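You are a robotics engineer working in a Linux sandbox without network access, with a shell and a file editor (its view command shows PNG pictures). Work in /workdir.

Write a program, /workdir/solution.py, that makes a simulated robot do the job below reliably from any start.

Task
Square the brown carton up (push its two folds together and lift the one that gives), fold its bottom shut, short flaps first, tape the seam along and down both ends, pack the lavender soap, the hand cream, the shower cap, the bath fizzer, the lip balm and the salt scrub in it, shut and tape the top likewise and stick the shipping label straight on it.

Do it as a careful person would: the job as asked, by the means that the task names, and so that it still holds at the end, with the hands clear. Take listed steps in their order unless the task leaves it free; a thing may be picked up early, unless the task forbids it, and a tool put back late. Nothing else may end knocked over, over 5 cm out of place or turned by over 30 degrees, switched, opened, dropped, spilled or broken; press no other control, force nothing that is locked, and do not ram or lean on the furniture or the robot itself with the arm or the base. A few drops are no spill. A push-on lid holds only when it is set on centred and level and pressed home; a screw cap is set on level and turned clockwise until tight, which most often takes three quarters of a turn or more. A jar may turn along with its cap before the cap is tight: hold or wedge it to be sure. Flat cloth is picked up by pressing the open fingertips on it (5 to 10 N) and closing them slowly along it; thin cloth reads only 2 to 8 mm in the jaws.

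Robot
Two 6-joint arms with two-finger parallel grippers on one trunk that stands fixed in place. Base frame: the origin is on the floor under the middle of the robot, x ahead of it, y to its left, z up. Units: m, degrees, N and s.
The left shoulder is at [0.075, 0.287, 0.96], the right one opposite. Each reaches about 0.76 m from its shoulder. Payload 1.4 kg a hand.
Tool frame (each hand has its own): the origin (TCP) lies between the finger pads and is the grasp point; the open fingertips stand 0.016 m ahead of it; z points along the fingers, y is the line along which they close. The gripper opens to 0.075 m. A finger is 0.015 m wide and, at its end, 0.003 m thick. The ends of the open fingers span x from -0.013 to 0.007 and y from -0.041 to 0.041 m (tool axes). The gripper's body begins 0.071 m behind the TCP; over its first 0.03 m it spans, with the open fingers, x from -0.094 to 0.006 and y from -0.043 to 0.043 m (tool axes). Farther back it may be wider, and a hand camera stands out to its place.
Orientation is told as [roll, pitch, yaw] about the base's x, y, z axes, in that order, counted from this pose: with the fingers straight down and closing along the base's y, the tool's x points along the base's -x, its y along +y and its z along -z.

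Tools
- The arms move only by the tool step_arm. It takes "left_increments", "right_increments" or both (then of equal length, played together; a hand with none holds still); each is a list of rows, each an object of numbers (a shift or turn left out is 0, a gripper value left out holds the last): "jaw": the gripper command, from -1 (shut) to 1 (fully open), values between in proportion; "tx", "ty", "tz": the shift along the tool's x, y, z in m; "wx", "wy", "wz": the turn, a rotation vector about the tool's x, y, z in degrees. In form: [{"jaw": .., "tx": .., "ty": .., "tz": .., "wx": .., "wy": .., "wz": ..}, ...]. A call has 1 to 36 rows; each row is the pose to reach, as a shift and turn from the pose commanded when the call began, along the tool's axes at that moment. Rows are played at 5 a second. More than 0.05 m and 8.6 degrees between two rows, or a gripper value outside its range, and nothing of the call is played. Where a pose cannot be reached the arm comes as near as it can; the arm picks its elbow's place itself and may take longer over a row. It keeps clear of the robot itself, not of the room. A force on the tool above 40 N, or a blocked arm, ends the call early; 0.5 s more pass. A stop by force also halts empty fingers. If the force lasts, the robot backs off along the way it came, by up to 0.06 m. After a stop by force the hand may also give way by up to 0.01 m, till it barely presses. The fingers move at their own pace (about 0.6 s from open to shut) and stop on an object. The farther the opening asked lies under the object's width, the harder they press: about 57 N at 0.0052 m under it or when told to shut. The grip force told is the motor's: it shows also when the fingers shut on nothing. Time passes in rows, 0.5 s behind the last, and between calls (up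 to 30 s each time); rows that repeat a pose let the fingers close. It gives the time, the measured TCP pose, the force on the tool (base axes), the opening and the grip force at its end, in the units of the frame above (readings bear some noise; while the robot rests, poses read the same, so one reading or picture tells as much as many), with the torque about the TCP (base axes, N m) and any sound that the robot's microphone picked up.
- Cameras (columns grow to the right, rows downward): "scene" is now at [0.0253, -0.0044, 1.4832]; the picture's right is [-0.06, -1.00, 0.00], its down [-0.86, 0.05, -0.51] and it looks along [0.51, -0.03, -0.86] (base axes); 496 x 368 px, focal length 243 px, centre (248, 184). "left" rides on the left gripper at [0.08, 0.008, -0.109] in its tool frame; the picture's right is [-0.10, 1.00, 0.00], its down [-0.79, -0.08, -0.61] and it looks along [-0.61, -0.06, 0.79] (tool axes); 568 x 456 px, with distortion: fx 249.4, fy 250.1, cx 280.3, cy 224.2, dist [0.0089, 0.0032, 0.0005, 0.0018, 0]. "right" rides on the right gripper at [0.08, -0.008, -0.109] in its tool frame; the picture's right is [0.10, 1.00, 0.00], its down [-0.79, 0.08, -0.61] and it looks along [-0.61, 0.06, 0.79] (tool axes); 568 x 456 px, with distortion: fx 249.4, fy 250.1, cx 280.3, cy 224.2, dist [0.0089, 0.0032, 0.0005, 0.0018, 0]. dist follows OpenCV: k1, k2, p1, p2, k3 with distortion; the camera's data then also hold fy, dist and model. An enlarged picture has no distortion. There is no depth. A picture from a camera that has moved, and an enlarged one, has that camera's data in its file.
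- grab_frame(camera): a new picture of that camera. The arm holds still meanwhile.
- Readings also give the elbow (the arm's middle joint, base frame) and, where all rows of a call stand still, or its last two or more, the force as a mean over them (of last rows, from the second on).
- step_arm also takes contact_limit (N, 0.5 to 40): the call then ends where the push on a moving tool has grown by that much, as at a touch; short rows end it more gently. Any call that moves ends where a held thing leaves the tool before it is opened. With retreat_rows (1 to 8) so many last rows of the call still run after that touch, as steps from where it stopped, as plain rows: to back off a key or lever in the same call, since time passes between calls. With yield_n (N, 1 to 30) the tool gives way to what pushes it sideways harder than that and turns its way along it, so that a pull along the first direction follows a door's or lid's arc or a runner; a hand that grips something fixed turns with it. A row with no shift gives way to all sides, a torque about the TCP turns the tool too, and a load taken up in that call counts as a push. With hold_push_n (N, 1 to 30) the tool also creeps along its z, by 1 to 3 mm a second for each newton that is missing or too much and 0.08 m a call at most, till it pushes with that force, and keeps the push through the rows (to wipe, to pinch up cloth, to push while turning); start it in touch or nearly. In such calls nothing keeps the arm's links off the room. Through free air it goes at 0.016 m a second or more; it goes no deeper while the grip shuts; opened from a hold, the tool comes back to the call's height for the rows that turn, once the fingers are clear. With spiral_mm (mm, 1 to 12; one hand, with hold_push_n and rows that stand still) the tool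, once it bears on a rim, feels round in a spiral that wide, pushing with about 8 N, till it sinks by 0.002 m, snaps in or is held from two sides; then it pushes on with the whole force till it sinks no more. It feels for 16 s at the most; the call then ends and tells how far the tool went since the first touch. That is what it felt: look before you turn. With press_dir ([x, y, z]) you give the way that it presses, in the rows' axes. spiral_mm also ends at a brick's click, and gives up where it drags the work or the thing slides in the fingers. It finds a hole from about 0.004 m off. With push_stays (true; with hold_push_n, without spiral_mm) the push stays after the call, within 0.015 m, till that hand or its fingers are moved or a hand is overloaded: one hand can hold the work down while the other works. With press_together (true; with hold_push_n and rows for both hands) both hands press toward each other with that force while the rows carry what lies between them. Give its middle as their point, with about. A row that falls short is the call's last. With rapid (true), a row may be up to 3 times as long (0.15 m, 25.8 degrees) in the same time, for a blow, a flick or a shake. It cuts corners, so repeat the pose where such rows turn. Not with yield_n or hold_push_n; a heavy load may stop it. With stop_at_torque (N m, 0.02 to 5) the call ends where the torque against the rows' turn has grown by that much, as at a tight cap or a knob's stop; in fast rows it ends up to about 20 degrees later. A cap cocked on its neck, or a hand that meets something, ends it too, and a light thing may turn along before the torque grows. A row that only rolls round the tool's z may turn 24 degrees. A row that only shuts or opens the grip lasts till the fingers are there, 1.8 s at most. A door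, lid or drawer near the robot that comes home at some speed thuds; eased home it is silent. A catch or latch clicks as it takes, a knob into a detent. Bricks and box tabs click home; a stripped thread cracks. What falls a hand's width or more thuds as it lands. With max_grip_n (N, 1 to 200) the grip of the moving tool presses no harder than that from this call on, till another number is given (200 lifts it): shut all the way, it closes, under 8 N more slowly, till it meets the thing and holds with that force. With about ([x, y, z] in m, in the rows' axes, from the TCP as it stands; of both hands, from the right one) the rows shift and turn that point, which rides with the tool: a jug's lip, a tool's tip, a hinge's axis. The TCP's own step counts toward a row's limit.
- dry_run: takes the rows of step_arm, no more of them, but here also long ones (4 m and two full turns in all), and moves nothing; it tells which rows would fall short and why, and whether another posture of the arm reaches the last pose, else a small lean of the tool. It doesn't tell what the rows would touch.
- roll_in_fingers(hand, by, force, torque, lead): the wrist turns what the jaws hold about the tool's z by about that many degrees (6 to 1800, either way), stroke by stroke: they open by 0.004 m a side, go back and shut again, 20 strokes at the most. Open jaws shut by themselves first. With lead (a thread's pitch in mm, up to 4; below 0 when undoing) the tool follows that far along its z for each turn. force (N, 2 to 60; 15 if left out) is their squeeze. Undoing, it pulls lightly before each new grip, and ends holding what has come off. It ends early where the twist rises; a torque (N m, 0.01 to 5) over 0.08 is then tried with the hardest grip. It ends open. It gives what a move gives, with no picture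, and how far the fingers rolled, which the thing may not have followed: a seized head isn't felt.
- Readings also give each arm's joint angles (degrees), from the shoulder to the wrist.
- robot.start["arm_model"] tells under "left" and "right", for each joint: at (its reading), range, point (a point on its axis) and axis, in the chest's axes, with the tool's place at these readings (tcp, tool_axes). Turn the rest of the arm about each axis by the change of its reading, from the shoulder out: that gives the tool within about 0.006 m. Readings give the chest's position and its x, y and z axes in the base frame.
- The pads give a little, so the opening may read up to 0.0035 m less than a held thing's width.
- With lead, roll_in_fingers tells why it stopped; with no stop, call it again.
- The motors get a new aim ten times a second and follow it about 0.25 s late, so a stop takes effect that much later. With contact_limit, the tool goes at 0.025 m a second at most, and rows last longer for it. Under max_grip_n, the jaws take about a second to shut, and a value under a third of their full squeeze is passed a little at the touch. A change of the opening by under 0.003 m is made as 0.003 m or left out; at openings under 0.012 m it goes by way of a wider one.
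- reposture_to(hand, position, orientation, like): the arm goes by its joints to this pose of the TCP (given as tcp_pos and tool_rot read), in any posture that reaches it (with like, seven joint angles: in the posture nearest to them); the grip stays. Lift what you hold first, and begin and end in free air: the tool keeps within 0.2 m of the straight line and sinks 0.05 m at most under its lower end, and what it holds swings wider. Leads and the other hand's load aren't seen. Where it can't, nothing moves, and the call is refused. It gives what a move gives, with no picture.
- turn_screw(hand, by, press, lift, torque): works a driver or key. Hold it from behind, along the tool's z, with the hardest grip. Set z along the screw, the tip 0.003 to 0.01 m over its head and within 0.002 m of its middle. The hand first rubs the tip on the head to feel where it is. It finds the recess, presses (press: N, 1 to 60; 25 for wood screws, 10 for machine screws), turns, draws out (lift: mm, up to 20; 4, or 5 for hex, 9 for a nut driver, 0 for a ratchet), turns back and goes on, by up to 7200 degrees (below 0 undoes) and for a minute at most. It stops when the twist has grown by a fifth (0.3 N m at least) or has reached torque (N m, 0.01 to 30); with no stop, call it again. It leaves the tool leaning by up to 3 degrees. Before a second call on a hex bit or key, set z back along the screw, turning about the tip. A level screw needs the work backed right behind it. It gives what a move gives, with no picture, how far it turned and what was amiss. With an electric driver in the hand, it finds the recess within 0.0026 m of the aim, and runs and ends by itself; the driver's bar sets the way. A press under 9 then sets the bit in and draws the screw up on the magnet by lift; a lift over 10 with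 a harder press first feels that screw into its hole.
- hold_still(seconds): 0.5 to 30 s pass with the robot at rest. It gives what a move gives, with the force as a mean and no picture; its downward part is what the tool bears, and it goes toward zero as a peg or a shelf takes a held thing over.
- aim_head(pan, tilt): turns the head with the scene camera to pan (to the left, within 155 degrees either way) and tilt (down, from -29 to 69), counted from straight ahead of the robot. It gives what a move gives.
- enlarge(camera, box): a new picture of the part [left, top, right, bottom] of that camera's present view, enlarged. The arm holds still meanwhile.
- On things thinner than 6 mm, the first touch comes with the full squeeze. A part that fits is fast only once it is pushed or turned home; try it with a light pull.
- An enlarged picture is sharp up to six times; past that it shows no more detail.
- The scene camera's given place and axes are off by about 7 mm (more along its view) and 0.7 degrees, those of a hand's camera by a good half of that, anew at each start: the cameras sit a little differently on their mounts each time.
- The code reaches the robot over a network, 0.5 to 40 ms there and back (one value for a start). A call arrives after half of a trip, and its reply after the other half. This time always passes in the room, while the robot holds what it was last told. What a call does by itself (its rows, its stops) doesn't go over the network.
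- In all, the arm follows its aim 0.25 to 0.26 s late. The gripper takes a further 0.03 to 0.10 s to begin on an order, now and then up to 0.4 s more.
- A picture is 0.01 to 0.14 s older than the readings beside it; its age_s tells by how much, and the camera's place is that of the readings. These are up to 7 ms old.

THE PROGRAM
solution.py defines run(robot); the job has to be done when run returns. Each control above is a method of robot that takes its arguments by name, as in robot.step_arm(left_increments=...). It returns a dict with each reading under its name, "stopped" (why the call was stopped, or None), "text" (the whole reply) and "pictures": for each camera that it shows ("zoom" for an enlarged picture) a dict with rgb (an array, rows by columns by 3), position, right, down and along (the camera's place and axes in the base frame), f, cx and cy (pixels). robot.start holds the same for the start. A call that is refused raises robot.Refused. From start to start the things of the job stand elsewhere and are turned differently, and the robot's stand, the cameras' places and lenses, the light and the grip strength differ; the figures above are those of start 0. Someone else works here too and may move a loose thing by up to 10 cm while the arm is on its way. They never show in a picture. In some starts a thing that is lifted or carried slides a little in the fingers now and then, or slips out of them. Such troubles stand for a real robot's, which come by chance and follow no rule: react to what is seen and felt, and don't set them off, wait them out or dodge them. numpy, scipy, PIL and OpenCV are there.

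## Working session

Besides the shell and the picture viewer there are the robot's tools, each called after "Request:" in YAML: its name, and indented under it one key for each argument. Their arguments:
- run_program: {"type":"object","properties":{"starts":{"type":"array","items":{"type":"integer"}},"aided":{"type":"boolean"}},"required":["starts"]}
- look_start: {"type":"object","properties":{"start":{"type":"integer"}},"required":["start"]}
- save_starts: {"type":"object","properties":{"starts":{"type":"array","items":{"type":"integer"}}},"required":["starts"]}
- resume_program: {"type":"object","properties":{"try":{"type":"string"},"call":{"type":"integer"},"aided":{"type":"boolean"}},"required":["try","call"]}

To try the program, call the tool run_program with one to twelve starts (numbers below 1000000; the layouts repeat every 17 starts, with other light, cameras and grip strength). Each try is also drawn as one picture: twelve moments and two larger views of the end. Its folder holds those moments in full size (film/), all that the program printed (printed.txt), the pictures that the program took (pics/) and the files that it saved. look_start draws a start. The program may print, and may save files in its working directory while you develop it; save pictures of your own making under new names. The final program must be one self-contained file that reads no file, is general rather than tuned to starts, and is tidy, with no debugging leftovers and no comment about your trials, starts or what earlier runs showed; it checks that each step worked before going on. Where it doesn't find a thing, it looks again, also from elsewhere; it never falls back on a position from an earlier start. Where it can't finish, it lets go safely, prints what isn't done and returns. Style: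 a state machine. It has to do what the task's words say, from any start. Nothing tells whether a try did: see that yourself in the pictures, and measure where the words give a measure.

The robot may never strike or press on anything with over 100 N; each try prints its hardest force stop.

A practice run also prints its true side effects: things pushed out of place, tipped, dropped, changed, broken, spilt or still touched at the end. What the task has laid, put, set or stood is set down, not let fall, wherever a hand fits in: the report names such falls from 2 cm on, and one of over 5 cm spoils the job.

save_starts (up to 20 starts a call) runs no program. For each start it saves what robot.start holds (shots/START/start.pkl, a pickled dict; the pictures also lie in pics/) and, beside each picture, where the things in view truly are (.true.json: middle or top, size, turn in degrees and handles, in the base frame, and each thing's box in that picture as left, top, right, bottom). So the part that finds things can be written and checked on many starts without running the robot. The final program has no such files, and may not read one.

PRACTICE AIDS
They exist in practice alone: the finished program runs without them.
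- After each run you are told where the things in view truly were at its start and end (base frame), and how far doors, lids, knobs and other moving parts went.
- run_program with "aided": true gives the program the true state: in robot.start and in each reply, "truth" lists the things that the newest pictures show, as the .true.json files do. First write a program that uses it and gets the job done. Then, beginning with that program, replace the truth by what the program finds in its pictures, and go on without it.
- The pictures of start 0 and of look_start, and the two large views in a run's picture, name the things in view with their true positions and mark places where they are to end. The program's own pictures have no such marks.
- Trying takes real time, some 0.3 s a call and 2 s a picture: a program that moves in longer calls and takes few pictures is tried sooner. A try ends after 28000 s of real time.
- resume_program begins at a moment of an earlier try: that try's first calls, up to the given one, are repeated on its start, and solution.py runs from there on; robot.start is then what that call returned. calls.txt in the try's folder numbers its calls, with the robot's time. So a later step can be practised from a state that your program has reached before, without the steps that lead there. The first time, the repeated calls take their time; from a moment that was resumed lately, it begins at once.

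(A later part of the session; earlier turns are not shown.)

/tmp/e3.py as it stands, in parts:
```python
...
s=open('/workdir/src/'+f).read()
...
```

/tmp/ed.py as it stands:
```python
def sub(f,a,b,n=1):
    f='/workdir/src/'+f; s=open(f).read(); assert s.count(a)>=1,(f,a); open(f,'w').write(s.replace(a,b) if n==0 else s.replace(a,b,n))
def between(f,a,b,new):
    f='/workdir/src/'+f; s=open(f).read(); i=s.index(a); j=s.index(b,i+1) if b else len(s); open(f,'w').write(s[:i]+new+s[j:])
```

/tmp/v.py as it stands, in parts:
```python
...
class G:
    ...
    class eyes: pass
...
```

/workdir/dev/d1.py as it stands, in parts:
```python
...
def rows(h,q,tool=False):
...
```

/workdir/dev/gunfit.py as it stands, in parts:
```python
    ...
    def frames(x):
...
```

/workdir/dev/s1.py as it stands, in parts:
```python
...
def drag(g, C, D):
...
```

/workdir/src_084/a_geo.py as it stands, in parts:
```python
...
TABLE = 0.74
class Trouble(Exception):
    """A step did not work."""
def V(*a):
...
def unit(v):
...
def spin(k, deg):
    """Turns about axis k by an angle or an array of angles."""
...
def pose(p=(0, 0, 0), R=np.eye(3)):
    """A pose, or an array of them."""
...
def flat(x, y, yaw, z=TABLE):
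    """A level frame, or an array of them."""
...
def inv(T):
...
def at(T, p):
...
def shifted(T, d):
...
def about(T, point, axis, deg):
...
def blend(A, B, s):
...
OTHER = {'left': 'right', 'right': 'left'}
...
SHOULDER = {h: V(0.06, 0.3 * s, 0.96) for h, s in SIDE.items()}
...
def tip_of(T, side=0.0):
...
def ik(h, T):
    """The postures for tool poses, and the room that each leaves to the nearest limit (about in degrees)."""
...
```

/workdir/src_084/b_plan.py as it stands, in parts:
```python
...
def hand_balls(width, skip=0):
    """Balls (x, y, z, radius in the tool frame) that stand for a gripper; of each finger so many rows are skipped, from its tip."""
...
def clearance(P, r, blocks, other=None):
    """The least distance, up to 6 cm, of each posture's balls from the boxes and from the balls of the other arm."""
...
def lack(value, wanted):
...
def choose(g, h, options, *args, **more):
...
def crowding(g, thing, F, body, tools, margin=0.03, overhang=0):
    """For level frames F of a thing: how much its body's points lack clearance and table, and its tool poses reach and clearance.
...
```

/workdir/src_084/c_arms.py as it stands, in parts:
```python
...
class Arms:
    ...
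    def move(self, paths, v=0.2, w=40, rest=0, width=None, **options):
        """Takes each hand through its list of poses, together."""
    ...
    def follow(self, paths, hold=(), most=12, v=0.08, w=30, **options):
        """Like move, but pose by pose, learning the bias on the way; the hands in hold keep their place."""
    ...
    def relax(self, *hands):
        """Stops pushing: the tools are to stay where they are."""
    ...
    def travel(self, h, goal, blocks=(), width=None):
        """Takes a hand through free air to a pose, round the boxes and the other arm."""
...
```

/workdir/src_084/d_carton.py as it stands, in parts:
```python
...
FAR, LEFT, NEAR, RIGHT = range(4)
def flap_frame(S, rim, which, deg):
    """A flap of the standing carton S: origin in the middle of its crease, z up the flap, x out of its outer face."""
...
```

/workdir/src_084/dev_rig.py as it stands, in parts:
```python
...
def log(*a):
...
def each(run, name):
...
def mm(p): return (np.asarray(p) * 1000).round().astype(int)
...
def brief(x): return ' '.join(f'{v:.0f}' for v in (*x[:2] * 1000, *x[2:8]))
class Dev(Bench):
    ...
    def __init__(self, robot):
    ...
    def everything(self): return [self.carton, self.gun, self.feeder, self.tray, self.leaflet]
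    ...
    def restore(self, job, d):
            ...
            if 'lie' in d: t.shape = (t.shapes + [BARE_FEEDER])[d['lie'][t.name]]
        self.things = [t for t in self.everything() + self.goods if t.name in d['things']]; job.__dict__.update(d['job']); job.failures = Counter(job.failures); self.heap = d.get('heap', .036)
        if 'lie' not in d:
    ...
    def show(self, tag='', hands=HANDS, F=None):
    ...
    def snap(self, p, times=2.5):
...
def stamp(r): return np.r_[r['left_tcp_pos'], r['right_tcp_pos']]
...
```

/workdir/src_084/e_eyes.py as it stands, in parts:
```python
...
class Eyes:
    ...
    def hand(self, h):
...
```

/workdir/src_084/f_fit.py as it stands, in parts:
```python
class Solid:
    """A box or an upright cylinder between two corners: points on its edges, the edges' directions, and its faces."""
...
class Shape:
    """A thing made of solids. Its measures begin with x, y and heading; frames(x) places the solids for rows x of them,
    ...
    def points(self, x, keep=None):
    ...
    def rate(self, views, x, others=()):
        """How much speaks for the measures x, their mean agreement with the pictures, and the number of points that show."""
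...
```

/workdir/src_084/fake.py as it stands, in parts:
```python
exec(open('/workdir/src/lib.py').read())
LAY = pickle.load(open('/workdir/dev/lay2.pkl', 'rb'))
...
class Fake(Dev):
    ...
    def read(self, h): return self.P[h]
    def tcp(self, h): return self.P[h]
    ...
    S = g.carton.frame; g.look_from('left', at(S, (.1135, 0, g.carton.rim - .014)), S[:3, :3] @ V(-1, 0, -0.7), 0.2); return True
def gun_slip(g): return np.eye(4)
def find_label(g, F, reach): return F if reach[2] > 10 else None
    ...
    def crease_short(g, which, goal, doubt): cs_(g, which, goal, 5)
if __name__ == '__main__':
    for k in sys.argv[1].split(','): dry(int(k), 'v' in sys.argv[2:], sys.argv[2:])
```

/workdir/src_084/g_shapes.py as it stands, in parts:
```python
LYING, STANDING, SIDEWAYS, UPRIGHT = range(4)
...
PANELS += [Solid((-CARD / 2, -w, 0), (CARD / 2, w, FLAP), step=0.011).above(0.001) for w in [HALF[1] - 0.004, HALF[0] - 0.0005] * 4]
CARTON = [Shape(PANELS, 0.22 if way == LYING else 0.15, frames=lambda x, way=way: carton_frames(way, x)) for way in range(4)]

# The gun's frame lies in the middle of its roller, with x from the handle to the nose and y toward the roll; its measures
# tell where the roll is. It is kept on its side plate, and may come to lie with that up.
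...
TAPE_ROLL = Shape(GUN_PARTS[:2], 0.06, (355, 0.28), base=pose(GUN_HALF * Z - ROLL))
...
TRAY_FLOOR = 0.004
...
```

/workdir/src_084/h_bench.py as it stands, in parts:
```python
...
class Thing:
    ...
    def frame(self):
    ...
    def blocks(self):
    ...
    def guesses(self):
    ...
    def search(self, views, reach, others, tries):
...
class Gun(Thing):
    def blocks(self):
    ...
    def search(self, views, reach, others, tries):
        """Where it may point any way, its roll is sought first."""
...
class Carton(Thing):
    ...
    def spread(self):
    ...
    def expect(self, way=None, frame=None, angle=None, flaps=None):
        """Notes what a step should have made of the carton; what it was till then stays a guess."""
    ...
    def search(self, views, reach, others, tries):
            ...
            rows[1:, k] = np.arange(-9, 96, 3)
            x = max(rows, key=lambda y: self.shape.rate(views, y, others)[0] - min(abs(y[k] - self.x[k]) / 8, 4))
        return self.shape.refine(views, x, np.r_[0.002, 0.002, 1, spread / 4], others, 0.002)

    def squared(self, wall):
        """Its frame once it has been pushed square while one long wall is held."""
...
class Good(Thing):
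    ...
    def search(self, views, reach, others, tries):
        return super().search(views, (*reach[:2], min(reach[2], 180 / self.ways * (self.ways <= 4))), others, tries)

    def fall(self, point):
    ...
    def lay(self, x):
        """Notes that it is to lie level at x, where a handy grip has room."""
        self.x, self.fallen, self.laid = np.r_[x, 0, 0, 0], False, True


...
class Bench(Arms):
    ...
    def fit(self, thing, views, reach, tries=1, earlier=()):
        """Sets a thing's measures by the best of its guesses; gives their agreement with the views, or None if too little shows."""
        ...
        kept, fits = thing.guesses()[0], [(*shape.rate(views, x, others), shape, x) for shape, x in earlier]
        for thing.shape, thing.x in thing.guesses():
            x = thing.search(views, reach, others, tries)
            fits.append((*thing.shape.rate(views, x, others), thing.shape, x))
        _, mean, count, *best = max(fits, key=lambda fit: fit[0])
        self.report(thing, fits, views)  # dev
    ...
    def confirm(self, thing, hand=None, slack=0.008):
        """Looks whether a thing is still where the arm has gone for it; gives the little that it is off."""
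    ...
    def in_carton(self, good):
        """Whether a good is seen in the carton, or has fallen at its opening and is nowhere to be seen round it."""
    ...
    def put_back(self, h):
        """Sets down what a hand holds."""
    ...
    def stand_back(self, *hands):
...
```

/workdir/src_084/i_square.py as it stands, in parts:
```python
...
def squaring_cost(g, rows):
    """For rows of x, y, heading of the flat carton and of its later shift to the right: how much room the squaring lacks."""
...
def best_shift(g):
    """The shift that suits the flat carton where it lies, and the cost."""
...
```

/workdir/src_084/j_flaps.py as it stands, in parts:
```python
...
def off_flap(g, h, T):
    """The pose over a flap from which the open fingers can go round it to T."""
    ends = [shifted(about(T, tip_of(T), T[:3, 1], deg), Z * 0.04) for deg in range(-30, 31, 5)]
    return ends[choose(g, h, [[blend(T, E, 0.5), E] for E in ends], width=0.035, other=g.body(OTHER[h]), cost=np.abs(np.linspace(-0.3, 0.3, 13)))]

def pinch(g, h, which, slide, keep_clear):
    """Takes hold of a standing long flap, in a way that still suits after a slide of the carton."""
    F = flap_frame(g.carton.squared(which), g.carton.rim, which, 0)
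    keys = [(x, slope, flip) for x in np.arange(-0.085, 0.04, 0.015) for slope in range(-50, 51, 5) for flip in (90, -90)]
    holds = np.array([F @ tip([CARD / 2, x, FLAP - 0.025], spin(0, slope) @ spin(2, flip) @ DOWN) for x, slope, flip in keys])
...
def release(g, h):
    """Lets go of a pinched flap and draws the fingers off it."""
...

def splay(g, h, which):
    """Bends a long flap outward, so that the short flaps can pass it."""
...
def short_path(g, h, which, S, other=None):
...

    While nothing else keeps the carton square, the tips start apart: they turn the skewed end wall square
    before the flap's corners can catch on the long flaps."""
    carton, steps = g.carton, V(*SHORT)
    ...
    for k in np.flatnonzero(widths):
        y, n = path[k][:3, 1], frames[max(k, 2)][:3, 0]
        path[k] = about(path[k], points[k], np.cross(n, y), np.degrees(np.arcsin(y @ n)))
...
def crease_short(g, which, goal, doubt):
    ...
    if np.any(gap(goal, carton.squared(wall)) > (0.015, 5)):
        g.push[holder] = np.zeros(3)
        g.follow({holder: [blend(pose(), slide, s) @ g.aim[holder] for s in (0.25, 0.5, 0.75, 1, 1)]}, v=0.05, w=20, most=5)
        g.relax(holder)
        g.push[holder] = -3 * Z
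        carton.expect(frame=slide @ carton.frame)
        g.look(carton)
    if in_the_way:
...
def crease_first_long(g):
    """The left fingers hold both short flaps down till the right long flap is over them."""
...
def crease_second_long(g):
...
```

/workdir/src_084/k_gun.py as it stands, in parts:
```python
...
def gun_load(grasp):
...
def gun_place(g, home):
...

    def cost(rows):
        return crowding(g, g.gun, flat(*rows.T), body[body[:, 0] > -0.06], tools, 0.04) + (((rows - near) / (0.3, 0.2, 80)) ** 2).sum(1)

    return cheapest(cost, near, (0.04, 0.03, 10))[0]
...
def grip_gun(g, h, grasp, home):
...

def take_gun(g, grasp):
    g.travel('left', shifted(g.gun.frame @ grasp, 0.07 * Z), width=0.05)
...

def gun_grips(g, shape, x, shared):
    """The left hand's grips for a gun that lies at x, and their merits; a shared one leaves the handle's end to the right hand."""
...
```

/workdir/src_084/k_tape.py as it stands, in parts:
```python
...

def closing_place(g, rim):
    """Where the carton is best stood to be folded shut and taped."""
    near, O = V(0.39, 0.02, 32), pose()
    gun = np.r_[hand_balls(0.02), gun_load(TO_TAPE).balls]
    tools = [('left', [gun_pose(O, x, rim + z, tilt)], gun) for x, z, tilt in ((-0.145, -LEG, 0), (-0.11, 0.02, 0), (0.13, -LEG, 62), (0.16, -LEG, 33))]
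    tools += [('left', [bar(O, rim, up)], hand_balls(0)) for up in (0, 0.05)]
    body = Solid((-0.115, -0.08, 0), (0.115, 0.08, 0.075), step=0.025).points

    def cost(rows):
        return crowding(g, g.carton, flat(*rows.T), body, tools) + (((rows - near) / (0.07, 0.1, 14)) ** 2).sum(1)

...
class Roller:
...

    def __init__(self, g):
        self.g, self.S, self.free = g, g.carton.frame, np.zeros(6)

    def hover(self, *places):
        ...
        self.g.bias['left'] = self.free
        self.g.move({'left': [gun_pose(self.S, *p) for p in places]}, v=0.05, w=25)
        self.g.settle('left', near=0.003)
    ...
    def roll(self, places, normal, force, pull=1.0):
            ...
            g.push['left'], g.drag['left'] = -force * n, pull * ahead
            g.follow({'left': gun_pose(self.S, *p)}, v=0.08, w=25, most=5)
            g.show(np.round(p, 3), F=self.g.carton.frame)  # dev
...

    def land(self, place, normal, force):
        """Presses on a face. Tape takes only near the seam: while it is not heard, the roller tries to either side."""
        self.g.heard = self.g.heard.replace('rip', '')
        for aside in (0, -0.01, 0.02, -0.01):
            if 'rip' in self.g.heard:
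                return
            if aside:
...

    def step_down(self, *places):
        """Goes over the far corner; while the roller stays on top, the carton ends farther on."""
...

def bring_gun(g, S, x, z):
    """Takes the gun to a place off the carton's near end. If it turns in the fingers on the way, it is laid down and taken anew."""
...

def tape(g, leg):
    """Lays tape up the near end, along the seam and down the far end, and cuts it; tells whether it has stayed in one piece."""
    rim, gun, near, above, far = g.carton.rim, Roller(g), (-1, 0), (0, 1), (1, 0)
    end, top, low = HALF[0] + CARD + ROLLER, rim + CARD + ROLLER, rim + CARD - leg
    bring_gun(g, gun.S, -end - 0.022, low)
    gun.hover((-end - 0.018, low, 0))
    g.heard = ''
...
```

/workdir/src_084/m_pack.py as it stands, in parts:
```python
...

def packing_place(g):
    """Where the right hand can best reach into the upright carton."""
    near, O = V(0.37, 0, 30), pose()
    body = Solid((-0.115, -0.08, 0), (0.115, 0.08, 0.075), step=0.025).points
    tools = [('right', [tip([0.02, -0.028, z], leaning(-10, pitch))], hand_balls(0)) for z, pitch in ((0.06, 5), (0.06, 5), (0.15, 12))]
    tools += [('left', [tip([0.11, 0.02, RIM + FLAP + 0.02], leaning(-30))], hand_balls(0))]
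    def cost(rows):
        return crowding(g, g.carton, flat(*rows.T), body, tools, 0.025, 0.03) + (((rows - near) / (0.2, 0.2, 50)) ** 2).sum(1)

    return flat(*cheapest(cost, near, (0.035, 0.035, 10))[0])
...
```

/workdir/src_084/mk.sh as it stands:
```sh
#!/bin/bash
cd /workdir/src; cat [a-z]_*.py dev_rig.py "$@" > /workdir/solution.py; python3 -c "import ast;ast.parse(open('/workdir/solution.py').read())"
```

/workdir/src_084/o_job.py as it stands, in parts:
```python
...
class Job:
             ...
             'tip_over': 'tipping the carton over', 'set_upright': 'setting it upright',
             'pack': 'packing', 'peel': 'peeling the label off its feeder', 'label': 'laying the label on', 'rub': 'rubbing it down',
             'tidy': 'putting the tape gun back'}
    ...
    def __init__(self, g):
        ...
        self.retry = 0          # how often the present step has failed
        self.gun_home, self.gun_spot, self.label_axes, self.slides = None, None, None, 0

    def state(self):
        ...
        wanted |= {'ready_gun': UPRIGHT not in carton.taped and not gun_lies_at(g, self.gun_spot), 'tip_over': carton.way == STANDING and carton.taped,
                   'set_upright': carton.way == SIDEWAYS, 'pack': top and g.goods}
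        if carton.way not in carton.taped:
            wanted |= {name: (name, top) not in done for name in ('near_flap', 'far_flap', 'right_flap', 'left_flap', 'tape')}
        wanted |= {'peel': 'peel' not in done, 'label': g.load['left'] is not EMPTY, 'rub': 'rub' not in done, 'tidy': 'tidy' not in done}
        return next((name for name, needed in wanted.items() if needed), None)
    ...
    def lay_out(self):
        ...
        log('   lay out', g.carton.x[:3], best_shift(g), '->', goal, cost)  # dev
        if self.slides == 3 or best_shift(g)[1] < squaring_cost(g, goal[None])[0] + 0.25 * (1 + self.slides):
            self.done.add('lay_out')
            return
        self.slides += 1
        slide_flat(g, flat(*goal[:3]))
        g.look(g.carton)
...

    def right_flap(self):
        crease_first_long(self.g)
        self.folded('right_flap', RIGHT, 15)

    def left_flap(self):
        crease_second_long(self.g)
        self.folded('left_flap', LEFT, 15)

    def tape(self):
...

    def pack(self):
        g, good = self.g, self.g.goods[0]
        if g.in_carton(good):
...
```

View /workdir/pics/m.png

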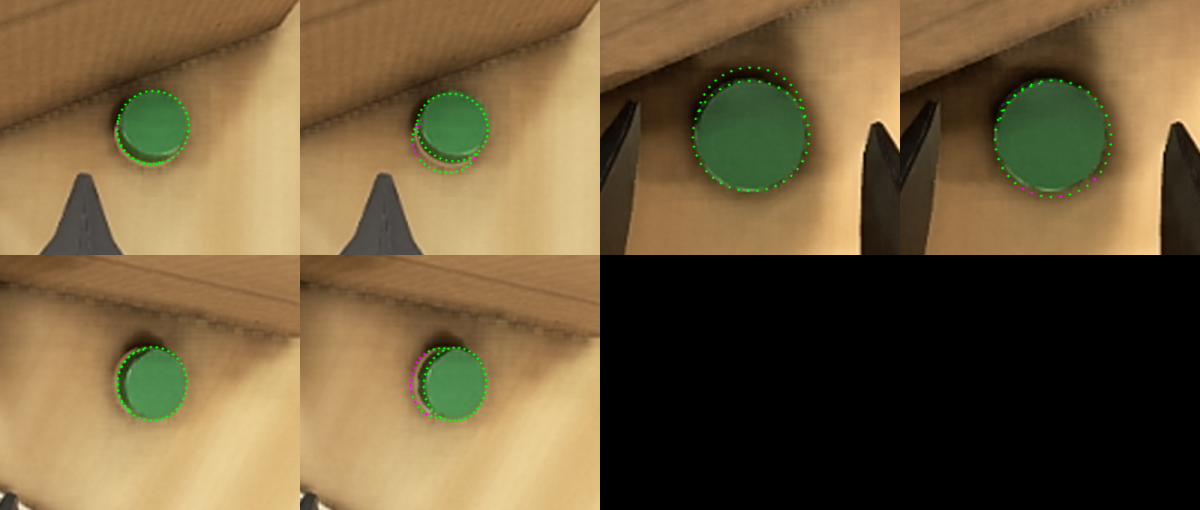

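```bash
cd /workdir/src; cp ../dev/ed.py /tmp/ed.py 2>/dev/null; cat > /tmp/e1.py <<'E'
exec(open('/tmp/ed.py').read())
# --- gun seat
between('k_gun.py', "def take_gun(g, grasp):", "def gun_grips(", '''def take_gun(g, grasp, before_lifting=lambda g: None):
    g.travel('left', shifted(g.gun.frame @ grasp, 0.07 * Z), width=0.05)
    g.confirm(g.gun, 'left', 0.02)
    T = g.gun.frame @ grasp
    g.follow({'left': [shifted(T, 0.035 * Z), T]}, v=0.06)
    grip_gun(g, 'left', grasp, T)
    result = before_lifting(g)
    g.move({'left': shifted(T, 0.04 * Z)}, v=0.06)
    return result


def gun_seat(g):
    """How the hand's camera sees the gun slid and turned from the taping grip, in the tool's frame."""
    view, T, pad = g.eyes.hand('left'), g.tcp('left'), pose(-0.03 * X, np.column_stack([Z, X, Y]))

    def seats(x):
        return pad @ flat(*x.T, 0) @ inv(pad)

    shape = Shape(TAPE_ROLL.solids, 0.2, frames=lambda x: np.repeat((T @ seats(x) @ inv(TO_TAPE))[:, None], 2, 1))
    x = shape.search([view], np.zeros(3), (0, 0.025, 30))
    log('   seat', mm(x[1]), x[2].round(1), 'rate', V(*shape.rate([view], x)[1:]).round(2))  # dev
    with open('slips.pkl', 'ab') as f: pickle.dump((g.n, T, x, (view.T, view.f, view.c, view.arms, cv2.imencode('.png', view.rgb)[1])), f)  # dev
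    return seats(x)


''')
sub('k_tape.py', '''    def __init__(self, g):
        self.g, self.S, self.free = g, g.carton.frame, np.zeros(6)
''', '''    def __init__(self, g, slip):
        self.g, self.S, self.slip, self.free = g, g.carton.frame, slip, np.zeros(6)

    def tool(self, place):
        return gun_pose(self.S, *place) @ inv(self.slip)
''')
sub('k_tape.py', "[gun_pose(self.S, *p) for p in places]", "[self.tool(p) for p in places]")
sub('k_tape.py', "g.follow({'left': gun_pose(self.S, *p)}", "g.follow({'left': self.tool(p)}")
between('k_tape.py', "    def land(self", "    def step_down(", '''    def land(self, place, normal, force):
        for share in (0.5, 1, 1):
            self.roll([place], normal, share * force, 0)
        self.feel(normal)

''')
between('k_tape.py', "def bring_gun(", "def tape(g", '''def bring_gun(g, x, z):
    """Takes the gun to a place off the carton's near end, and tells how it has slid in the fingers on the way.

    If that is much, it is laid down and taken anew."""
    S = g.carton.frame
    options = [[shifted(gun_pose(S, x, z + up, 0), y * S[:3, 1])] for y in (0.05, 0.035, 0.02, 0) for up in (0.02, 0.05)]
    for _ in range(3):
        seat, load = take_gun(g, TO_TAPE, gun_seat), g.load['left']
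        T = options[choose(g, 'left', options, hand=np.r_[hand_balls(0.02), load.balls], cost=np.linspace(0, 0.5, 8))][0]
        above = shifted(T, Z * (TABLE + g.carton.rim + 0.055 - at(T, load.point)[2]))
        for goal in (about(above, SHOULDER['left'], Z, 48), above, T):
            g.travel('left', goal)
        slip, roller = gun_seat(g) @ inv(seat), load.point
        load.point, load.home = at(slip, roller), load.home @ inv(slip)
        log('   slip', mm(load.point - roller))  # dev
        if np.linalg.norm(load.point - roller) < 0.016:
            return slip
        g.put_back('left')
    raise Trouble('the tape gun does not stay put in the fingers')


''')
sub('k_tape.py', '''    rim, gun, near, above, far = g.carton.rim, Roller(g), (-1, 0), (0, 1), (1, 0)
''', '''    rim, near, above, far = g.carton.rim, (-1, 0), (0, 1), (1, 0)
''')
sub('k_tape.py', "    bring_gun(g, gun.S, -end - 0.022, low)\n", "    gun = Roller(g, bring_gun(g, -end - 0.022, low))\n")
sub('k_tape.py', '''def closing_place(g, rim):
    """Where the carton is best stood to be folded shut and taped."""
    near, O = V(0.39, 0.02, 32), pose()
    gun = np.r_[hand_balls(0.02), gun_load(TO_TAPE).balls]
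    tools = [('left', [gun_pose(O, x, rim + z, tilt)], gun) for x, z, tilt in ((-0.145, -LEG, 0), (-0.11, 0.02, 0), (0.13, -LEG, 62), (0.16, -LEG, 33))]
''', '''def taping_poses(S, rim):
    return np.array([gun_pose(S, x, rim + z, tilt) for x, z, tilt in ((-0.145, -LEG, 0), (-0.11, 0.02, 0), (0.13, -LEG, 62), (0.16, -LEG, 33))])


def out_of_reach(carton):
    return ik('left', taping_poses(carton.frame, carton.rim))[1].min() < 7


def closing_place(g, rim):
    """Where the carton is best stood to be folded shut and taped."""
    near, O = V(0.39, 0.02, 32), pose()
    tools = [('left', [T], np.r_[hand_balls(0.02), gun_load(TO_TAPE).balls]) for T in taping_poses(O, rim)]
''')
sub('fake.py', "def gun_slip(g): return np.eye(4)", "def gun_seat(g): return np.eye(4)")
# --- flaps
sub('j_flaps.py', '''    ends = [shifted(about(T, tip_of(T), T[:3, 1], deg), Z * 0.04) for deg in range(-30, 31, 5)]
''', '''    ends = [shifted(about(T, tip_of(T), T[:3, 1], deg), 0.04 * unit(Z - T[2, 1] * T[:3, 1])) for deg in range(-30, 31, 5)]
''')
sub('j_flaps.py', '''    """Takes hold of a standing long flap, in a way that still suits after a slide of the carton."""
    F = flap_frame(g.carton.squared(which), g.carton.rim, which, 0)
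''', '''    """Takes hold of a long flap, in a way that still suits after a slide of the carton."""
    F = flap_frame(g.carton.squared(which), g.carton.rim, which, g.carton.flaps[which] * (g.carton.flaps[which] > 15))
''')
sub('j_flaps.py', '''def splay(g, h, which):''', '''def drag(g, h, slide):
    """Slides the carton by the flap that a hand pinches."""
    g.push[h] = np.zeros(3)
    g.carton.expect(frame=slide @ g.carton.frame)
    g.follow({h: [blend(pose(), slide, s) @ g.aim[h] for s in (0.25, 0.5, 0.75, 1, 1)]}, v=0.05, w=20, most=5)
    g.relax(h)


def move_carton(g, goal):
    """Slides the open carton to the goal by its left flap, with the hand toward which that points."""
    h, slide = 'left' if g.carton.flaps[LEFT] <= 15 else 'right', goal @ inv(g.carton.frame)
    g.stand_back(OTHER[h])
    pinch(g, h, LEFT, slide, g.body(OTHER[h]))
    drag(g, h, slide)
    g.show('dragged', [h]); g.snap(goal[:3, 3], 2)  # dev
    release(g, h)


def splay(g, h, which):''')
sub('j_flaps.py', '''        g.push[holder] = np.zeros(3)
        g.follow({holder: [blend(pose(), slide, s) @ g.aim[holder] for s in (0.25, 0.5, 0.75, 1, 1)]}, v=0.05, w=20, most=5)
        g.relax(holder)
        g.push[holder] = -3 * Z
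        carton.expect(frame=slide @ carton.frame)
''', '''        drag(g, holder, slide)
        g.push[holder] = -3 * Z
''')
sub('j_flaps.py', "y, n = path[k][:3, 1], frames[max(k, 2)][:3, 0]", "y, n = path[k][:3, 1], spin(2, -4) @ frames[max(k, 2)][:3, 0]")
sub('j_flaps.py', '''    While nothing else keeps the carton square, the tips start apart: they turn the skewed end wall square
    before the flap's corners can catch on the long flaps."""''', '''    While nothing else keeps the carton square, the tips start apart: they turn the skewed end wall square, but no farther,
    before the flap's corners can catch on the long flaps."""''')
# --- fits
sub('h_bench.py', "min(abs(y[k] - self.x[k]) / 8, 4))", "min(abs(y[k] - self.x[k]) / 3, 12))")
sub('h_bench.py', '''        for thing.shape, thing.x in thing.guesses():
            x = thing.search(views, reach, others, tries)
            fits.append((*thing.shape.rate(views, x, others), thing.shape, x))
''', '''        for k, (thing.shape, thing.x) in enumerate(thing.guesses()):
            x = thing.search(views, reach, others, tries)
            evidence, mean, count = thing.shape.rate(views, x, others)
            fits.append((evidence * (0.93 if k else 1), mean, count, thing.shape, x))
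''')
sub('h_bench.py', '''        return super().search(views, (*reach[:2], min(reach[2], 180 / self.ways * (self.ways <= 4))), others, tries)
''', '''        """It is taken to lie level, unless it has fallen and that does not fit."""
        reach = *reach[:2], min(reach[2], 180 / self.ways * (self.ways <= 4))
        level = self.shape.search(views, np.r_[self.x[:4], 0, 0], reach, self.spread[:1] / 2, others, tries)
        if not self.fallen or self.shape.rate(views, level, others)[1] > 0.75:
            return level
        return super().search(views, reach, others, tries)
''')
sub('h_bench.py', "self.x, self.fallen, self.laid = np.r_[x, 0, 0, 0], False, True", "self.x, self.fallen, self.laid = np.r_[x, -TRAY_FLOOR, 0, 0], False, True")
# --- packing place
sub('m_pack.py', '''def packing_place(g):
    """Where the right hand can best reach into the upright carton."""
    near, O = V(0.37, 0, 30), pose()
    body = Solid((-0.115, -0.08, 0), (0.115, 0.08, 0.075), step=0.025).points
''', '''def distance_to_goods(F, goods):
    """For level frames F of the carton: how far it is from the nearest of the goods."""
    return clearance(FOOT @ F[:, :3, :3].transpose(0, 2, 1) + F[:, None, :3, 3], np.zeros(len(FOOT)), [b for good in goods for b in good.blocks()])


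def hemmed_in(g, good):
    """Whether a good lies so close to the carton that the hand has no room beside it."""
    return not good.lost and not g.in_carton(good) and distance_to_goods(g.carton.frame[None], [good])[0] < 0.04


def packing_place(g):
    """Where the right hand can best reach into the upright carton."""
    near, O, goods = V(0.37, 0, 30), pose(), [good for good in g.goods if not good.lost]
''')
sub('m_pack.py', '''        return crowding(g, g.carton, flat(*rows.T), body, tools, 0.025, 0.03) + (((rows - near) / (0.2, 0.2, 50)) ** 2).sum(1)
''', '''        F = flat(*rows.T)
        return crowding(g, g.carton, F, FOOT, tools, 0.025, 0.03) + 8 * lack(distance_to_goods(F, goods), 0.06) + (((rows - near) / (0.2, 0.2, 50)) ** 2).sum(1)
''')
sub('k_tape.py', '''    body = Solid((-0.115, -0.08, 0), (0.115, 0.08, 0.075), step=0.025).points

    def cost(rows):
        return crowding(g, g.carton, flat(*rows.T), body, tools)''', '''
    def cost(rows):
        return crowding(g, g.carton, flat(*rows.T), FOOT, tools)''')
sub('g_shapes.py', "# The gun's frame lies", "FOOT = Solid((-0.115, -0.08, 0), (0.115, 0.08, 0.075), step=0.025).points     # the part of a standing carton that may meet other things\n\n# The gun's frame lies")
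sub('g_shapes.py', "for way in range(4)]\n\nFOOT", "for way in range(4)]\nFOOT")
# --- job
sub('o_job.py', "'pack': 'packing',", "'bring_back': 'bringing the carton back within reach', 'make_room': 'making room beside the carton',\n             'pack': 'packing',")
sub('o_job.py', "self.gun_home, self.gun_spot, self.label_axes, self.slides = None, None, None, 0", "self.gun_home, self.gun_spot, self.label_axes, self.slides = None, None, None, Counter()")
sub('o_job.py', '''                   'set_upright': carton.way == SIDEWAYS, 'pack': top and g.goods}
        if carton.way not in carton.taped:
            wanted |= {name: (name, top) not in done for name in ('near_flap', 'far_flap', 'right_flap', 'left_flap', 'tape')}
''', '''                   'set_upright': carton.way == SIDEWAYS}
        if top and g.goods:
            wanted |= {'make_room': self.slides[g.goods[0].name] < 2 and hemmed_in(g, g.goods[0]), 'pack': True}
        if carton.way not in carton.taped:
            wanted |= {name: (name, top) not in done for name in ('near_flap', 'far_flap')}
            wanted |= {'bring_back': self.slides[carton.way] < 2 and carton.flaps[LEFT] < 60 and out_of_reach(carton)}
            wanted |= {name: (name, top) not in done for name in ('right_flap', 'left_flap', 'tape')}
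''')
sub('o_job.py', '''        if self.slides == 3 or best_shift(g)[1] < squaring_cost(g, goal[None])[0] + 0.25 * (1 + self.slides):
            self.done.add('lay_out')
            return
        self.slides += 1
''', '''        if self.slides[LYING] == 3 or best_shift(g)[1] < squaring_cost(g, goal[None])[0] + 0.25 * (1 + self.slides[LYING]):
            self.done.add('lay_out')
            return
        self.slides[LYING] += 1
''')
sub('o_job.py', '''    def right_flap(self):
        crease_first_long(self.g)
        self.folded('right_flap', RIGHT, 15)

    def left_flap(self):
        crease_second_long(self.g)
        self.folded('left_flap', LEFT, 15)
''', '''    def bring_back(self):
        self.slides[self.g.carton.way] += 1
        move_carton(self.g, closing_place(self.g, self.g.carton.rim))
        self.see_carton()

    def right_flap(self):
        if self.g.carton.flaps[RIGHT] < 15:
            crease_first_long(self.g)
        self.folded('right_flap', RIGHT, 15)

    def left_flap(self):
        if self.g.carton.flaps[LEFT] < 15:
            crease_second_long(self.g)
        self.folded('left_flap', LEFT, 15)
''')
sub('o_job.py', '''    def pack(self):
''', '''    def make_room(self):
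        self.slides[self.g.goods[0].name] += 1
        move_carton(self.g, packing_place(self.g))
        self.see_carton()

    def pack(self):
''')
sub('dev_rig.py', "job.failures = Counter(job.failures);", "job.failures = Counter(job.failures); job.slides = Counter(job.slides if isinstance(job.slides, dict) else {});")
E
python3 /tmp/e1.py; grep -n "FOOT" *.py | cut -c1-120; cat mk.sh; cat x3.py; grep -n "fallen" dev_rig.py
```

```text
g_shapes.py:26:FOOT = Solid((-0.115, -0.08, 0), (0.115, 0.08, 0.075), step=0.025).points     # the part of a standing ca
k_tape.py:26:        return crowding(g, g.carton, flat(*rows.T), FOOT, tools) + (((rows - near) / (0.07, 0.1, 14)) ** 2)
m_pack.py:8:    return clearance(FOOT @ F[:, :3, :3].transpose(0, 2, 1) + F[:, None, :3, 3], np.zeros(len(FOOT)), [b for
m_pack.py:24:        return crowding(g, g.carton, F, FOOT, tools, 0.025, 0.03) + 8 * lack(distance_to_goods(F, goods), 0
#!/bin/bash
cd /workdir/src; cat [a-z]_*.py dev_rig.py "$@" > /workdir/solution.py; python3 -c "import ast;ast.parse(open('/workdir/solution.py').read())"
def trial(g, job):
    g.strict = False; job.TRIES = 3
    job.run()
```

```bash
cd /workdir/src; cat > /tmp/t1.py <<'E'
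import sys; sys.argv=['x']
src=open('/workdir/src/fake.py').read().replace("if __name__ == '__main__':","if 0:"); exec(src)
log=print
def scene(run,n,k):
    d=next(d for d in each(run,'states') if d['n']==n)
    g=Fake(k); job=Job(g); g.carton.shape=CARTON[d['way']]; g.carton.taped=d['taped']; g.goods=[t for t in g.goods if t.name in d['x']]
    for t in g.everything()+g.goods: t.x=d['x'][t.name].copy()
    g.things=g.everything()+g.goods; job.__dict__.update(d['job']); job.slides=Counter(); job.failures=Counter(); return g,job
for run,n,k,stop in (('084_start25',613,8,'near_flap'),('084_start31',873,14,'peel')):
    g,job=scene(run,n,k); g.stop_at=(stop,)
    for t in g.goods: t.x[4:]=0
    try: job.run()
    except SystemExit: pass
    print(g.notes)
E
python3 /tmp/t1.py 2>&1 | cut -c1-260
```

```text
== make_room^ 374 -5 28 90 -6 0 -1 1
   choose pinch left 271 room 30 clear 60 apart 60
   pinch (np.float64(0.0049999999999999906), -5, -90)
   choose off_flap left 6 room 17 clear 60 apart 60
   choose off_flap left 6 room 21 clear 60 apart 60
== pack^ 343 39 13 90 -6 0 -1 1
   choose pick right 2534 room 29 clear 12 apart 60
lip balm (345.0, 0, 5)
   squeeze None
   choose way_in right 14 room 12 clear 8 apart 60
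   way (15, 0.02) [15. 15. 13. 12. 18.]
   above slot -13
== pack^ 343 39 13 90 -6 0 -1 1
   choose pick right 672 room 23 clear 17 apart 60
salt scrub (105.0, 0, -5)
   squeeze None
   choose way_in right 17 room 29 clear 12 apart 60
   way (20, 0) [29. 31. 32. 33. 34.]
   above slot 11
== near_flap^ 343 39 13 90 -6 0 -1 1
[]
== bring_back^ 440 15 18 90 87 50 83 40
   choose pinch right 309 room 33 clear 60 apart 60
   pinch (np.float64(0.01999999999999999), -15, -90)
   choose off_flap right 6 room 38 clear 60 apart 60
   choose off_flap right 6 room 28 clear 60 apart 60
== tape^ 406 37 34 90 87 50 83 40
   choose shut_long right 29 room 36 clear 19 apart 30
   trace left 0.0 29/42 30/39 30/34 30/30 31/25 30/20 30/15
   choose back_off left 8 room 31 clear 20 apart 47
   choose bring_gun left 1 room 16 clear 23 apart 60
   slip [0 0 0]
   choose holding_pose right 1421 room 39 clear 18 apart 60
   whole True
   choose look_from left 328 room 21 clear 42 apart 60
   cam [211  75 247]
== peel^ 406 37 34 90 90 90 90 90
[]
```

```bash
cd /workdir; cat > /tmp/f3.py <<'E'
exec(open('/workdir/src/lib.py').read())
class G(Bench):
    def __init__(s): s.things=[]; s.tray=s.leaflet=None
    def report(s,*a): pass
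g=G()
for run in ('084_start31','084_start33','084_start18','079_start12','079_start7'):
  sts=list(each(run,'states')); F=list(fits(run))
  for a,b in zip(sts,sts[1:]):
    if a['state'] not in ('right_flap','left_flap','near_flap','far_flap'): continue
    f=[f for f in F if f[1]=='carton' and a['n']<f[0]<=b['n']]
    if not f: continue
    k=next((i for i,q in enumerate(f) if i and q[0]>f[i-1][0]+6 and a['state'] in('right_flap','left_flap')),len(f)-1)
    n,_,way,_,x,true,vs=f[k]
    c=Carton(); c.shape=CARTON[way]; c.x=f[k-1][4].copy() if k else a['x']['carton'].copy(); c.x[:4]=x[:4]
    c.expect(flaps={'right_flap':{FAR:80,NEAR:80,RIGHT:32},'left_flap':{LEFT:42},'near_flap':{NEAR:67},'far_flap':{FAR:67}}[a['state']])
    m=g.fit(c,vs[:1],(.013,.013,6))
    print(run,n,a['state'],'old',brief(x)[8:],'new',brief(c.x)[8:],round(m,2),'true',brief(true)[8:] if true is not None else '',flush=True)
E
python3 /tmp/f3.py
```

```text
084_start31 222 near_flap old 3 86 1 1 58 -2 new 3 86 1 0 64 -2 0.73 true 4 87 0 -0 66 nan
084_start31 251 far_flap old 2 87 68 -1 58 0 new 2 87 68 -1 60 0 0.71 true 3 87 67 -1 66 nan
084_start31 280 right_flap old 1 87 84 -0 86 41 new 1 87 84 -0 86 41 0.71 true 1 87 83 -1 88 nan
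084_start31 299 left_flap old 2 87 90 48 86 33 new 2 87 90 48 86 33 0.71 true 2 89 88 45 87 nan
084_start31 765 near_flap old 4 90 -4 0 73 -1 new 4 90 -5 1 61 -1 0.65 true 4 90 -6 -0 69 nan
084_start31 797 far_flap old 5 90 69 0 66 1 new 5 90 69 0 66 1 0.6 true 5 90 66 -0 69 nan
084_start31 824 right_flap old 6 90 91 0 49 40 new 6 90 90 0 82 39 0.65 true 6 90 88 -2 84 nan
084_start31 843 left_flap old 6 90 87 -9 83 38 new 6 90 88 49 47 40 0.61 true 6 90 87 46 87 40
084_start31 872 left_flap old 9 90 90 77 86 37 new 8 90 87 50 84 40 0.69 true 8 90 nan 48 88 40
084_start33 231 near_flap old 2 84 1 2 65 -7 new 2 84 1 1 62 -7 0.73 true 2 85 0 1 66 -7
084_start33 269 far_flap old 4 88 68 -0 60 -6 new 4 88 68 -0 61 -6 0.7 true 4 88 66 -1 66 -6
084_start33 299 right_flap old 4 88 86 -0 38 41 new 4 88 86 -0 87 41 0.72 true 4 88 84 -2 88 41
084_start33 318 left_flap old 4 89 90 49 86 38 new 4 88 90 47 40 38 0.65 true 4 89 87 45 86 38
084_start33 681 near_flap old 4 90 -4 -0 71 0 new 3 90 -4 1 68 -1 0.68 true 4 90 -6 -0 70 -1
084_start33 711 far_flap old 4 90 68 -1 62 1 new 4 90 67 -1 65 1 0.64 true 4 90 65 -1 70 0
084_start33 741 right_flap old 4 90 88 0 52 40 new 4 90 88 0 82 40 0.67 true 4 90 87 -1 85 40
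084_start33 764 left_flap old 5 90 88 50 51 39 new 5 90 88 50 51 40 0.63 true 4 90 87 45 87 40
084_start18 206 near_flap old  82 1 0 8 -8 new  82 1 0 8 -8 0.69 true  90 nan nan nan nan
084_start18 251 near_flap old 2 84 1 1 63 -7 new 2 84 1 1 65 -7 0.72 true 2 84 -0 1 66 -8
084_start18 287 far_flap old 3 87 67 -1 62 -6 new 3 87 67 -1 62 -5 0.73 true 3 87 65 -1 65 -6
084_start18 317 right_flap old 3 87 84 -0 85 40 new 3 88 85 -1 86 40 0.72 true 3 88 84 -1 88 nan
084_start18 336 left_flap old 4 88 89 47 83 35 new 4 88 89 48 86 35 0.71 true 4 89 87 45 86 nan
084_start18 794 near_flap old 4 90 -2 0 72 -0 new 4 90 -2 0 67 0 0.69 true 4 89 -3 0 69 -1
084_start18 826 far_flap old 4 90 66 -2 65 1 new 4 90 66 -2 65 1 0.65 true 4 88 65 -1 69 0
084_start18 856 right_flap old 4 90 89 -0 77 39 new 4 90 89 -0 79 39 0.68 true 4 88 88 -2 84 39
084_start18 879 left_flap old 5 90 88 47 84 39 new 5 90 88 48 84 39 0.69 true 4 89 87 45 87 39
079_start12 241 near_flap old 6 85 0 0 62 -10 new 6 86 0 0 61 -10 0.7 true 5 86 0 0 63 -9
079_start12 279 far_flap old 4 86 66 -2 59 -7 new 4 86 66 -2 61 -7 0.69 true 4 87 65 -1 63 nan
079_start12 309 right_flap old 4 88 84 -1 86 40 new 4 88 84 -1 86 40 0.73 true 3 88 84 -1 88 40
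079_start12 330 left_flap old 3 87 89 47 84 36 new 3 87 89 47 84 36 0.73 true 3 89 87 45 86 36
079_start12 719 near_flap old 7 90 -3 4 72 -3 new 7 90 -3 4 72 -3 0.68 true 7 90 -4 4 70 nan
079_start12 741 far_flap old 9 90 -1 3 72 -1 new 8 90 -1 3 73 -1 0.68 true 8 90 nan nan nan nan
079_start12 768 far_flap old 9 90 -1 3 73 -1 new 9 90 -1 3 73 -1 0.69 true 8 90 nan nan nan nan
079_start7 225 near_flap old  86 0 -0 61 -2 new  86 0 -0 61 -2 0.7 true  87 0 -0 68 -1
079_start7 257 far_flap old  87 66 -1 60 0 new  87 66 -1 60 0 0.71 true  87 nan -1 68 1
079_start7 287 right_flap old  88 85 -1 86 40 new  87 86 -1 86 40 0.71 true  88 nan -1 88 40
079_start7 310 left_flap old  88 89 48 84 37 new  88 89 48 83 37 0.71 true  89 nan 45 86 37
079_start7 691 near_flap old 5 90 -6 -1 68 -1 new 5 90 -6 -1 68 -1 0.67 true  90 -6 -0 70 -1
079_start7 722 far_flap old 5 90 67 -0 69 -0 new  90 67 -0 69 0 0.65 true  90 66 -0 70 0
079_start7 750 right_flap old  90 88 -1 80 39 new  90 88 -1 79 39 0.68 true  90 87 -2 84 38
079_start7 769 left_flap old 5 90 89 49 84 39 new  90 88 48 82 39 0.69 true  90 87 46 87 38
```

```bash
cd /workdir/src; cat > x7.py <<'E'
def trial(g, job):
    g.strict = False; job.TRIES = 3; g.stop_at = ('near_flap', 'peel')
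    for t in g.goods:
        if t.name == 'lip balm': t.fallen = True; t.x[4:] = 0
    job.run()
E
./mk.sh x7.py
```

```text
(no output)
```

Request:
resume_program:
  try: "084_start25"
  call: 613
  aided: true

```text
start 25: the program crashed; ended at 804 s after 0 calls; force stops 0; side effects: none; picture: runs/085_start25/film.png
truly, at the start (base frame, m): lavender soap middle [0.515, -0.368, 0.758], turned 90.0 degrees; brown carton inside top [0.355, 0.083, 0.818], turned -68.0 degrees; hand cream middle [0.431, -0.349, 0.759], turned 84.0 degrees; shower cap middle [0.345, -0.364, 0.757], turned 90.0 degrees; bath fizzer middle [0.351, -0.25, 0.762], turned 84.0 degrees; lip balm middle [0.436, -0.246, 0.754], turned 87.0 degrees; salt scrub middle [0.517, -0.263, 0.762], turned 87.0 degrees; shipping label middle [0.605, 0.296, 0.815], turned -93.0 degrees; brown carton left bottom flap middle [0.304, 0.1, 0.748], turned to 0.0 degrees (shut 90.0, open 0.0); brown carton front bottom flap middle [0.314, 0.066, 0.742], turned to 0.0 degrees (shut 90.0, open 0.0); brown carton left wall middle [0.383, 0.132, 0.748], turned to 2.0 degrees (shut 90.0, open 0.0); brown carton back bottom flap middle [0.37, -0.072, 0.751], turned to 0.0 degrees (shut 90.0, open 0.0); brown carton right bottom flap middle [0.387, -0.103, 0.744], turned to -0.0 degrees (shut 90.0, open 0.0); brown carton back wall middle [0.453, -0.039, 0.751], turned to 178.0 degrees (shut 90.0, open 0.0); brown carton left top flap middle [0.461, 0.165, 0.748], turned to 0.0 degrees (shut 90.0, open 0.0); brown carton front top flap middle [0.478, 0.134, 0.742], turned to 0.0 degrees (shut 90.0, open 0.0)
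truly, at the end (base frame, m): brown carton middle [0.336, 0.06, 0.792], turned 28.0 degrees; lavender soap middle [0.383, -0.036, 0.76], turned -151.0 degrees; brown carton inside top [0.372, -0.008, 0.748], turned 28.0 degrees; hand cream middle [0.38, 0.037, 0.762], turned -152.0 degrees; shower cap middle [0.45, 0.001, 0.76], turned -151.0 degrees; bath fizzer middle [0.316, -0.075, 0.765], turned 122.0 degrees; lip balm middle [0.43, -0.104, 0.75], turned 113.0 degrees; salt scrub middle [0.518, -0.263, 0.762], turned 87.0 degrees; shipping label middle [0.605, 0.296, 0.815], turned -93.0 degrees; red tape gun middle [0.419, 0.496, 0.769], turned -54.0 degrees
truly, parts that move: brown carton left bottom flap turns from 90 (shut) to 0 (open) degrees: 0 at the start, -0.1 to 130.1 on the way, 89.9 at the end; brown carton front bottom flap turns from 90 (shut) to 0 (open) degrees: 0 at the start, -2 to 90.3 on the way, 90.2 at the end; brown carton left wall turns from 90 (shut) to 0 (open) degrees: 2 at the start, 2 to 135 on the way, 88.9 at the end; brown carton back bottom flap turns from 90 (shut) to 0 (open) degrees: 0 at the start, -36.1 to 90.3 on the way, 90.2 at the end; brown carton right bottom flap turns from 90 (shut) to 0 (open) degrees: -0 at the start, -0 to 128.9 on the way, 89.9 at the end; brown carton back wall turns from 90 (shut) to 0 (open) degrees: 178 at the start, 45 to 178 on the way, 91.1 at the end; brown carton left top flap turns from 90 (shut) to 0 (open) degrees: 0 at the start, -3.6 to 0 on the way, -1.3 at the end; brown carton front top flap turns from 90 (shut) to 0 (open) degrees: 0 at the start, -1.7 to 5.7 on the way, 0.3 at the end
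Traceback (most recent call last):
  File "solution.py", line 2740, in run
    d = resumed(robot)
  File "solution.py", line 2737, in resumed
    raise RuntimeError('no state')
RuntimeError: no state
```

Request:
resume_program:
  try: "084_start31"
  call: 873
  aided: true

```text
start 31: the program crashed; ended at 1141 s after 0 calls; force stops 0; side effects: none; picture: runs/086_start31/film.png
truly, at the start (base frame, m): lavender soap middle [0.478, -0.328, 0.758], turned 44.0 degrees; brown carton inside top [0.393, 0.274, 0.818], turned -96.0 degrees; hand cream middle [0.433, -0.254, 0.759], turned 38.0 degrees; shower cap middle [0.363, -0.203, 0.757], turned 44.0 degrees; bath fizzer middle [0.45, -0.128, 0.762], turned 38.0 degrees; lip balm middle [0.511, -0.187, 0.754], turned 41.0 degrees; salt scrub middle [0.555, -0.257, 0.762], turned 41.0 degrees; shipping label middle [0.636, 0.352, 0.815], turned -94.0 degrees; brown carton back bottom flap middle [0.335, 0.129, 0.751], turned to 0.0 degrees (shut 90.0, open 0.0); brown carton right bottom flap middle [0.335, 0.094, 0.744], turned to -0.0 degrees (shut 90.0, open 0.0); brown carton back wall middle [0.423, 0.121, 0.751], turned to 178.0 degrees (shut 90.0, open 0.0); brown carton front bottom flap middle [0.349, 0.278, 0.742], turned to 0.0 degrees (shut 90.0, open 0.0); brown carton right wall middle [0.42, 0.085, 0.744], turned to 2.0 degrees (shut 90.0, open 0.0); brown carton left bottom flap middle [0.357, 0.313, 0.748], turned to 0.0 degrees (shut 90.0, open 0.0); brown carton left wall middle [0.441, 0.305, 0.748], turned to 2.0 degrees (shut 90.0, open 0.0); brown carton back top flap middle [0.512, 0.112, 0.751], turned to 0.0 degrees (shut 90.0, open 0.0)
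truly, at the end (base frame, m): brown carton middle [0.415, 0.09, 0.792], turned 18.0 degrees; lavender soap middle [0.444, -0.016, 0.759], turned 19.0 degrees; hand cream middle [0.453, 0.058, 0.761], turned 16.0 degrees; shower cap middle [0.517, 0.01, 0.76], turned 18.0 degrees; bath fizzer middle [0.369, -0.045, 0.765], turned 16.0 degrees; lip balm middle [0.462, -0.006, 0.782], turned -38.0 degrees; salt scrub middle [0.365, 0.023, 0.765], turned 157.0 degrees; shipping label middle [0.636, 0.352, 0.815], turned -94.0 degrees; gift tray middle [0.462, -0.234, 0.745], turned 41.0 degrees; brown carton front top flap middle [0.424, 0.063, 0.869], turned to 47.8 degrees (shut 90.0, open 0.0); red tape gun middle [0.482, 0.528, 0.769], turned -59.0 degrees; brown carton back top flap middle [0.456, -0.033, 0.872], turned to 39.7 degrees (shut 90.0, open 0.0); brown carton left top flap middle [0.369, -0.005, 0.841], turned to 87.5 degrees (shut 90.0, open 0.0); brown carton left wall middle [0.333, -0.017, 0.792], turned to 89.1 degrees (shut 90.0, open 0.0); brown carton back wall middle [0.464, -0.056, 0.792], turned to 90.9 degrees (shut 90.0, open 0.0); brown carton right top flap middle [0.51, 0.039, 0.841], turned to 86.8 degrees (shut 90.0, open 0.0)
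truly, parts that move: brown carton back bottom flap turns from 90 (shut) to 0 (open) degrees: 0 at the start, -11.9 to 90.3 on the way, 90 at the end; brown carton right bottom flap turns from 90 (shut) to 0 (open) degrees: -0 at the start, -0 to 129.9 on the way, 89.7 at the end; brown carton back wall turns from 90 (shut) to 0 (open) degrees: 178 at the start, 45 to 178 on the way, 90.9 at the end; brown carton front bottom flap turns from 90 (shut) to 0 (open) degrees: 0 at the start, -2.1 to 90.3 on the way, 90 at the end; brown carton right wall turns from 90 (shut) to 0 (open) degrees: 2 at the start, 2 to 135 on the way, 89.1 at the end; brown carton left bottom flap turns from 90 (shut) to 0 (open) degrees: 0 at the start, 0 to 131.1 on the way, 89.7 at the end; brown carton left wall turns from 90 (shut) to 0 (open) degrees: 2 at the start, 2 to 135 on the way, 89.1 at the end; brown carton back top flap turns from 90 (shut) to 0 (open) degrees: 0 at the start, -1.5 to 80.7 on the way, 39.7 at the end
Traceback (most recent call last):
  File "solution.py", line 2740, in run
    d = resumed(robot)
  File "solution.py", line 2737, in resumed
    raise RuntimeError('no state')
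RuntimeError: no state
```

```bash
cd /workdir; ls runs | tail -5; ls runs/085_start25 runs/086_start31; tail -3 runs/085_start25/calls.txt; tail -3 runs/086_start31/calls.txt; grep -E "^61[0-4] " runs/084_start25/calls.txt; grep -E "^87[0-4] " runs/084_start31/calls.txt; cat > /tmp/st.py <<'E'
exec(open('/workdir/src/lib.py').read())
for run,n in (('084_start25',613),('084_start31',873)):
    for d in each(run,'states'):
        if d['n']==n: print(run,n,d['stamp'])
E
python3 /tmp/st.py; cmp solution.py <(cd src; cat [a-z]_*.py dev_rig.py x7.py) && echo same
```

```text
084_start25
084_start31
084_start33
085_start25
086_start31
runs/085_start25:
calls.txt
film
film.png
pics
printed.txt
solution.py

runs/086_start31:
calls.txt
film
film.png
pics
printed.txt
solution.py
611 799.0 s grab_frame
612 802.7 s step_arm
613 804.5 s enlarge
871 1138.9 s step_arm
872 1138.9 s enlarge
873 1141.1 s enlarge
610 799.0 s step_arm
611 799.0 s grab_frame
612 802.7 s step_arm
613 804.5 s enlarge
614 809.6 s step_arm
870 1136.1 s step_arm
871 1138.9 s step_arm
872 1138.9 s enlarge
873 1141.1 s enlarge
874 1152.0 s step_arm
084_start25 613 [ 0.1062  0.6103  0.9986  0.0933 -0.6381  0.996 ]
084_start31 873 [ 0.2981  0.3306  0.9952  0.2988 -0.331   0.9979]
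same
```

```bash
cd /workdir/src; cat > /tmp/e2.py <<'E'
exec(open('/tmp/ed.py').read())
between('dev_rig.py', "    for f in sorted(glob.glob('/workdir/runs/*/states.pkl'))", "def stamp(r)", '''    found = [(np.abs(d['stamp'] - stamp(robot.start)).max(), k, run, d) for k, (run, n) in enumerate(RESUME) for d in each(run, 'states') if d['n'] == n]
    off, _, run, d = min(found)
    log('resumed', run, d['n'], off, stamp(robot.start))
    return d
''')
E
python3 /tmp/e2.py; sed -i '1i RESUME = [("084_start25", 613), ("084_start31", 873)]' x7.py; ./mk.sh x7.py
```

```text
(no output)
```

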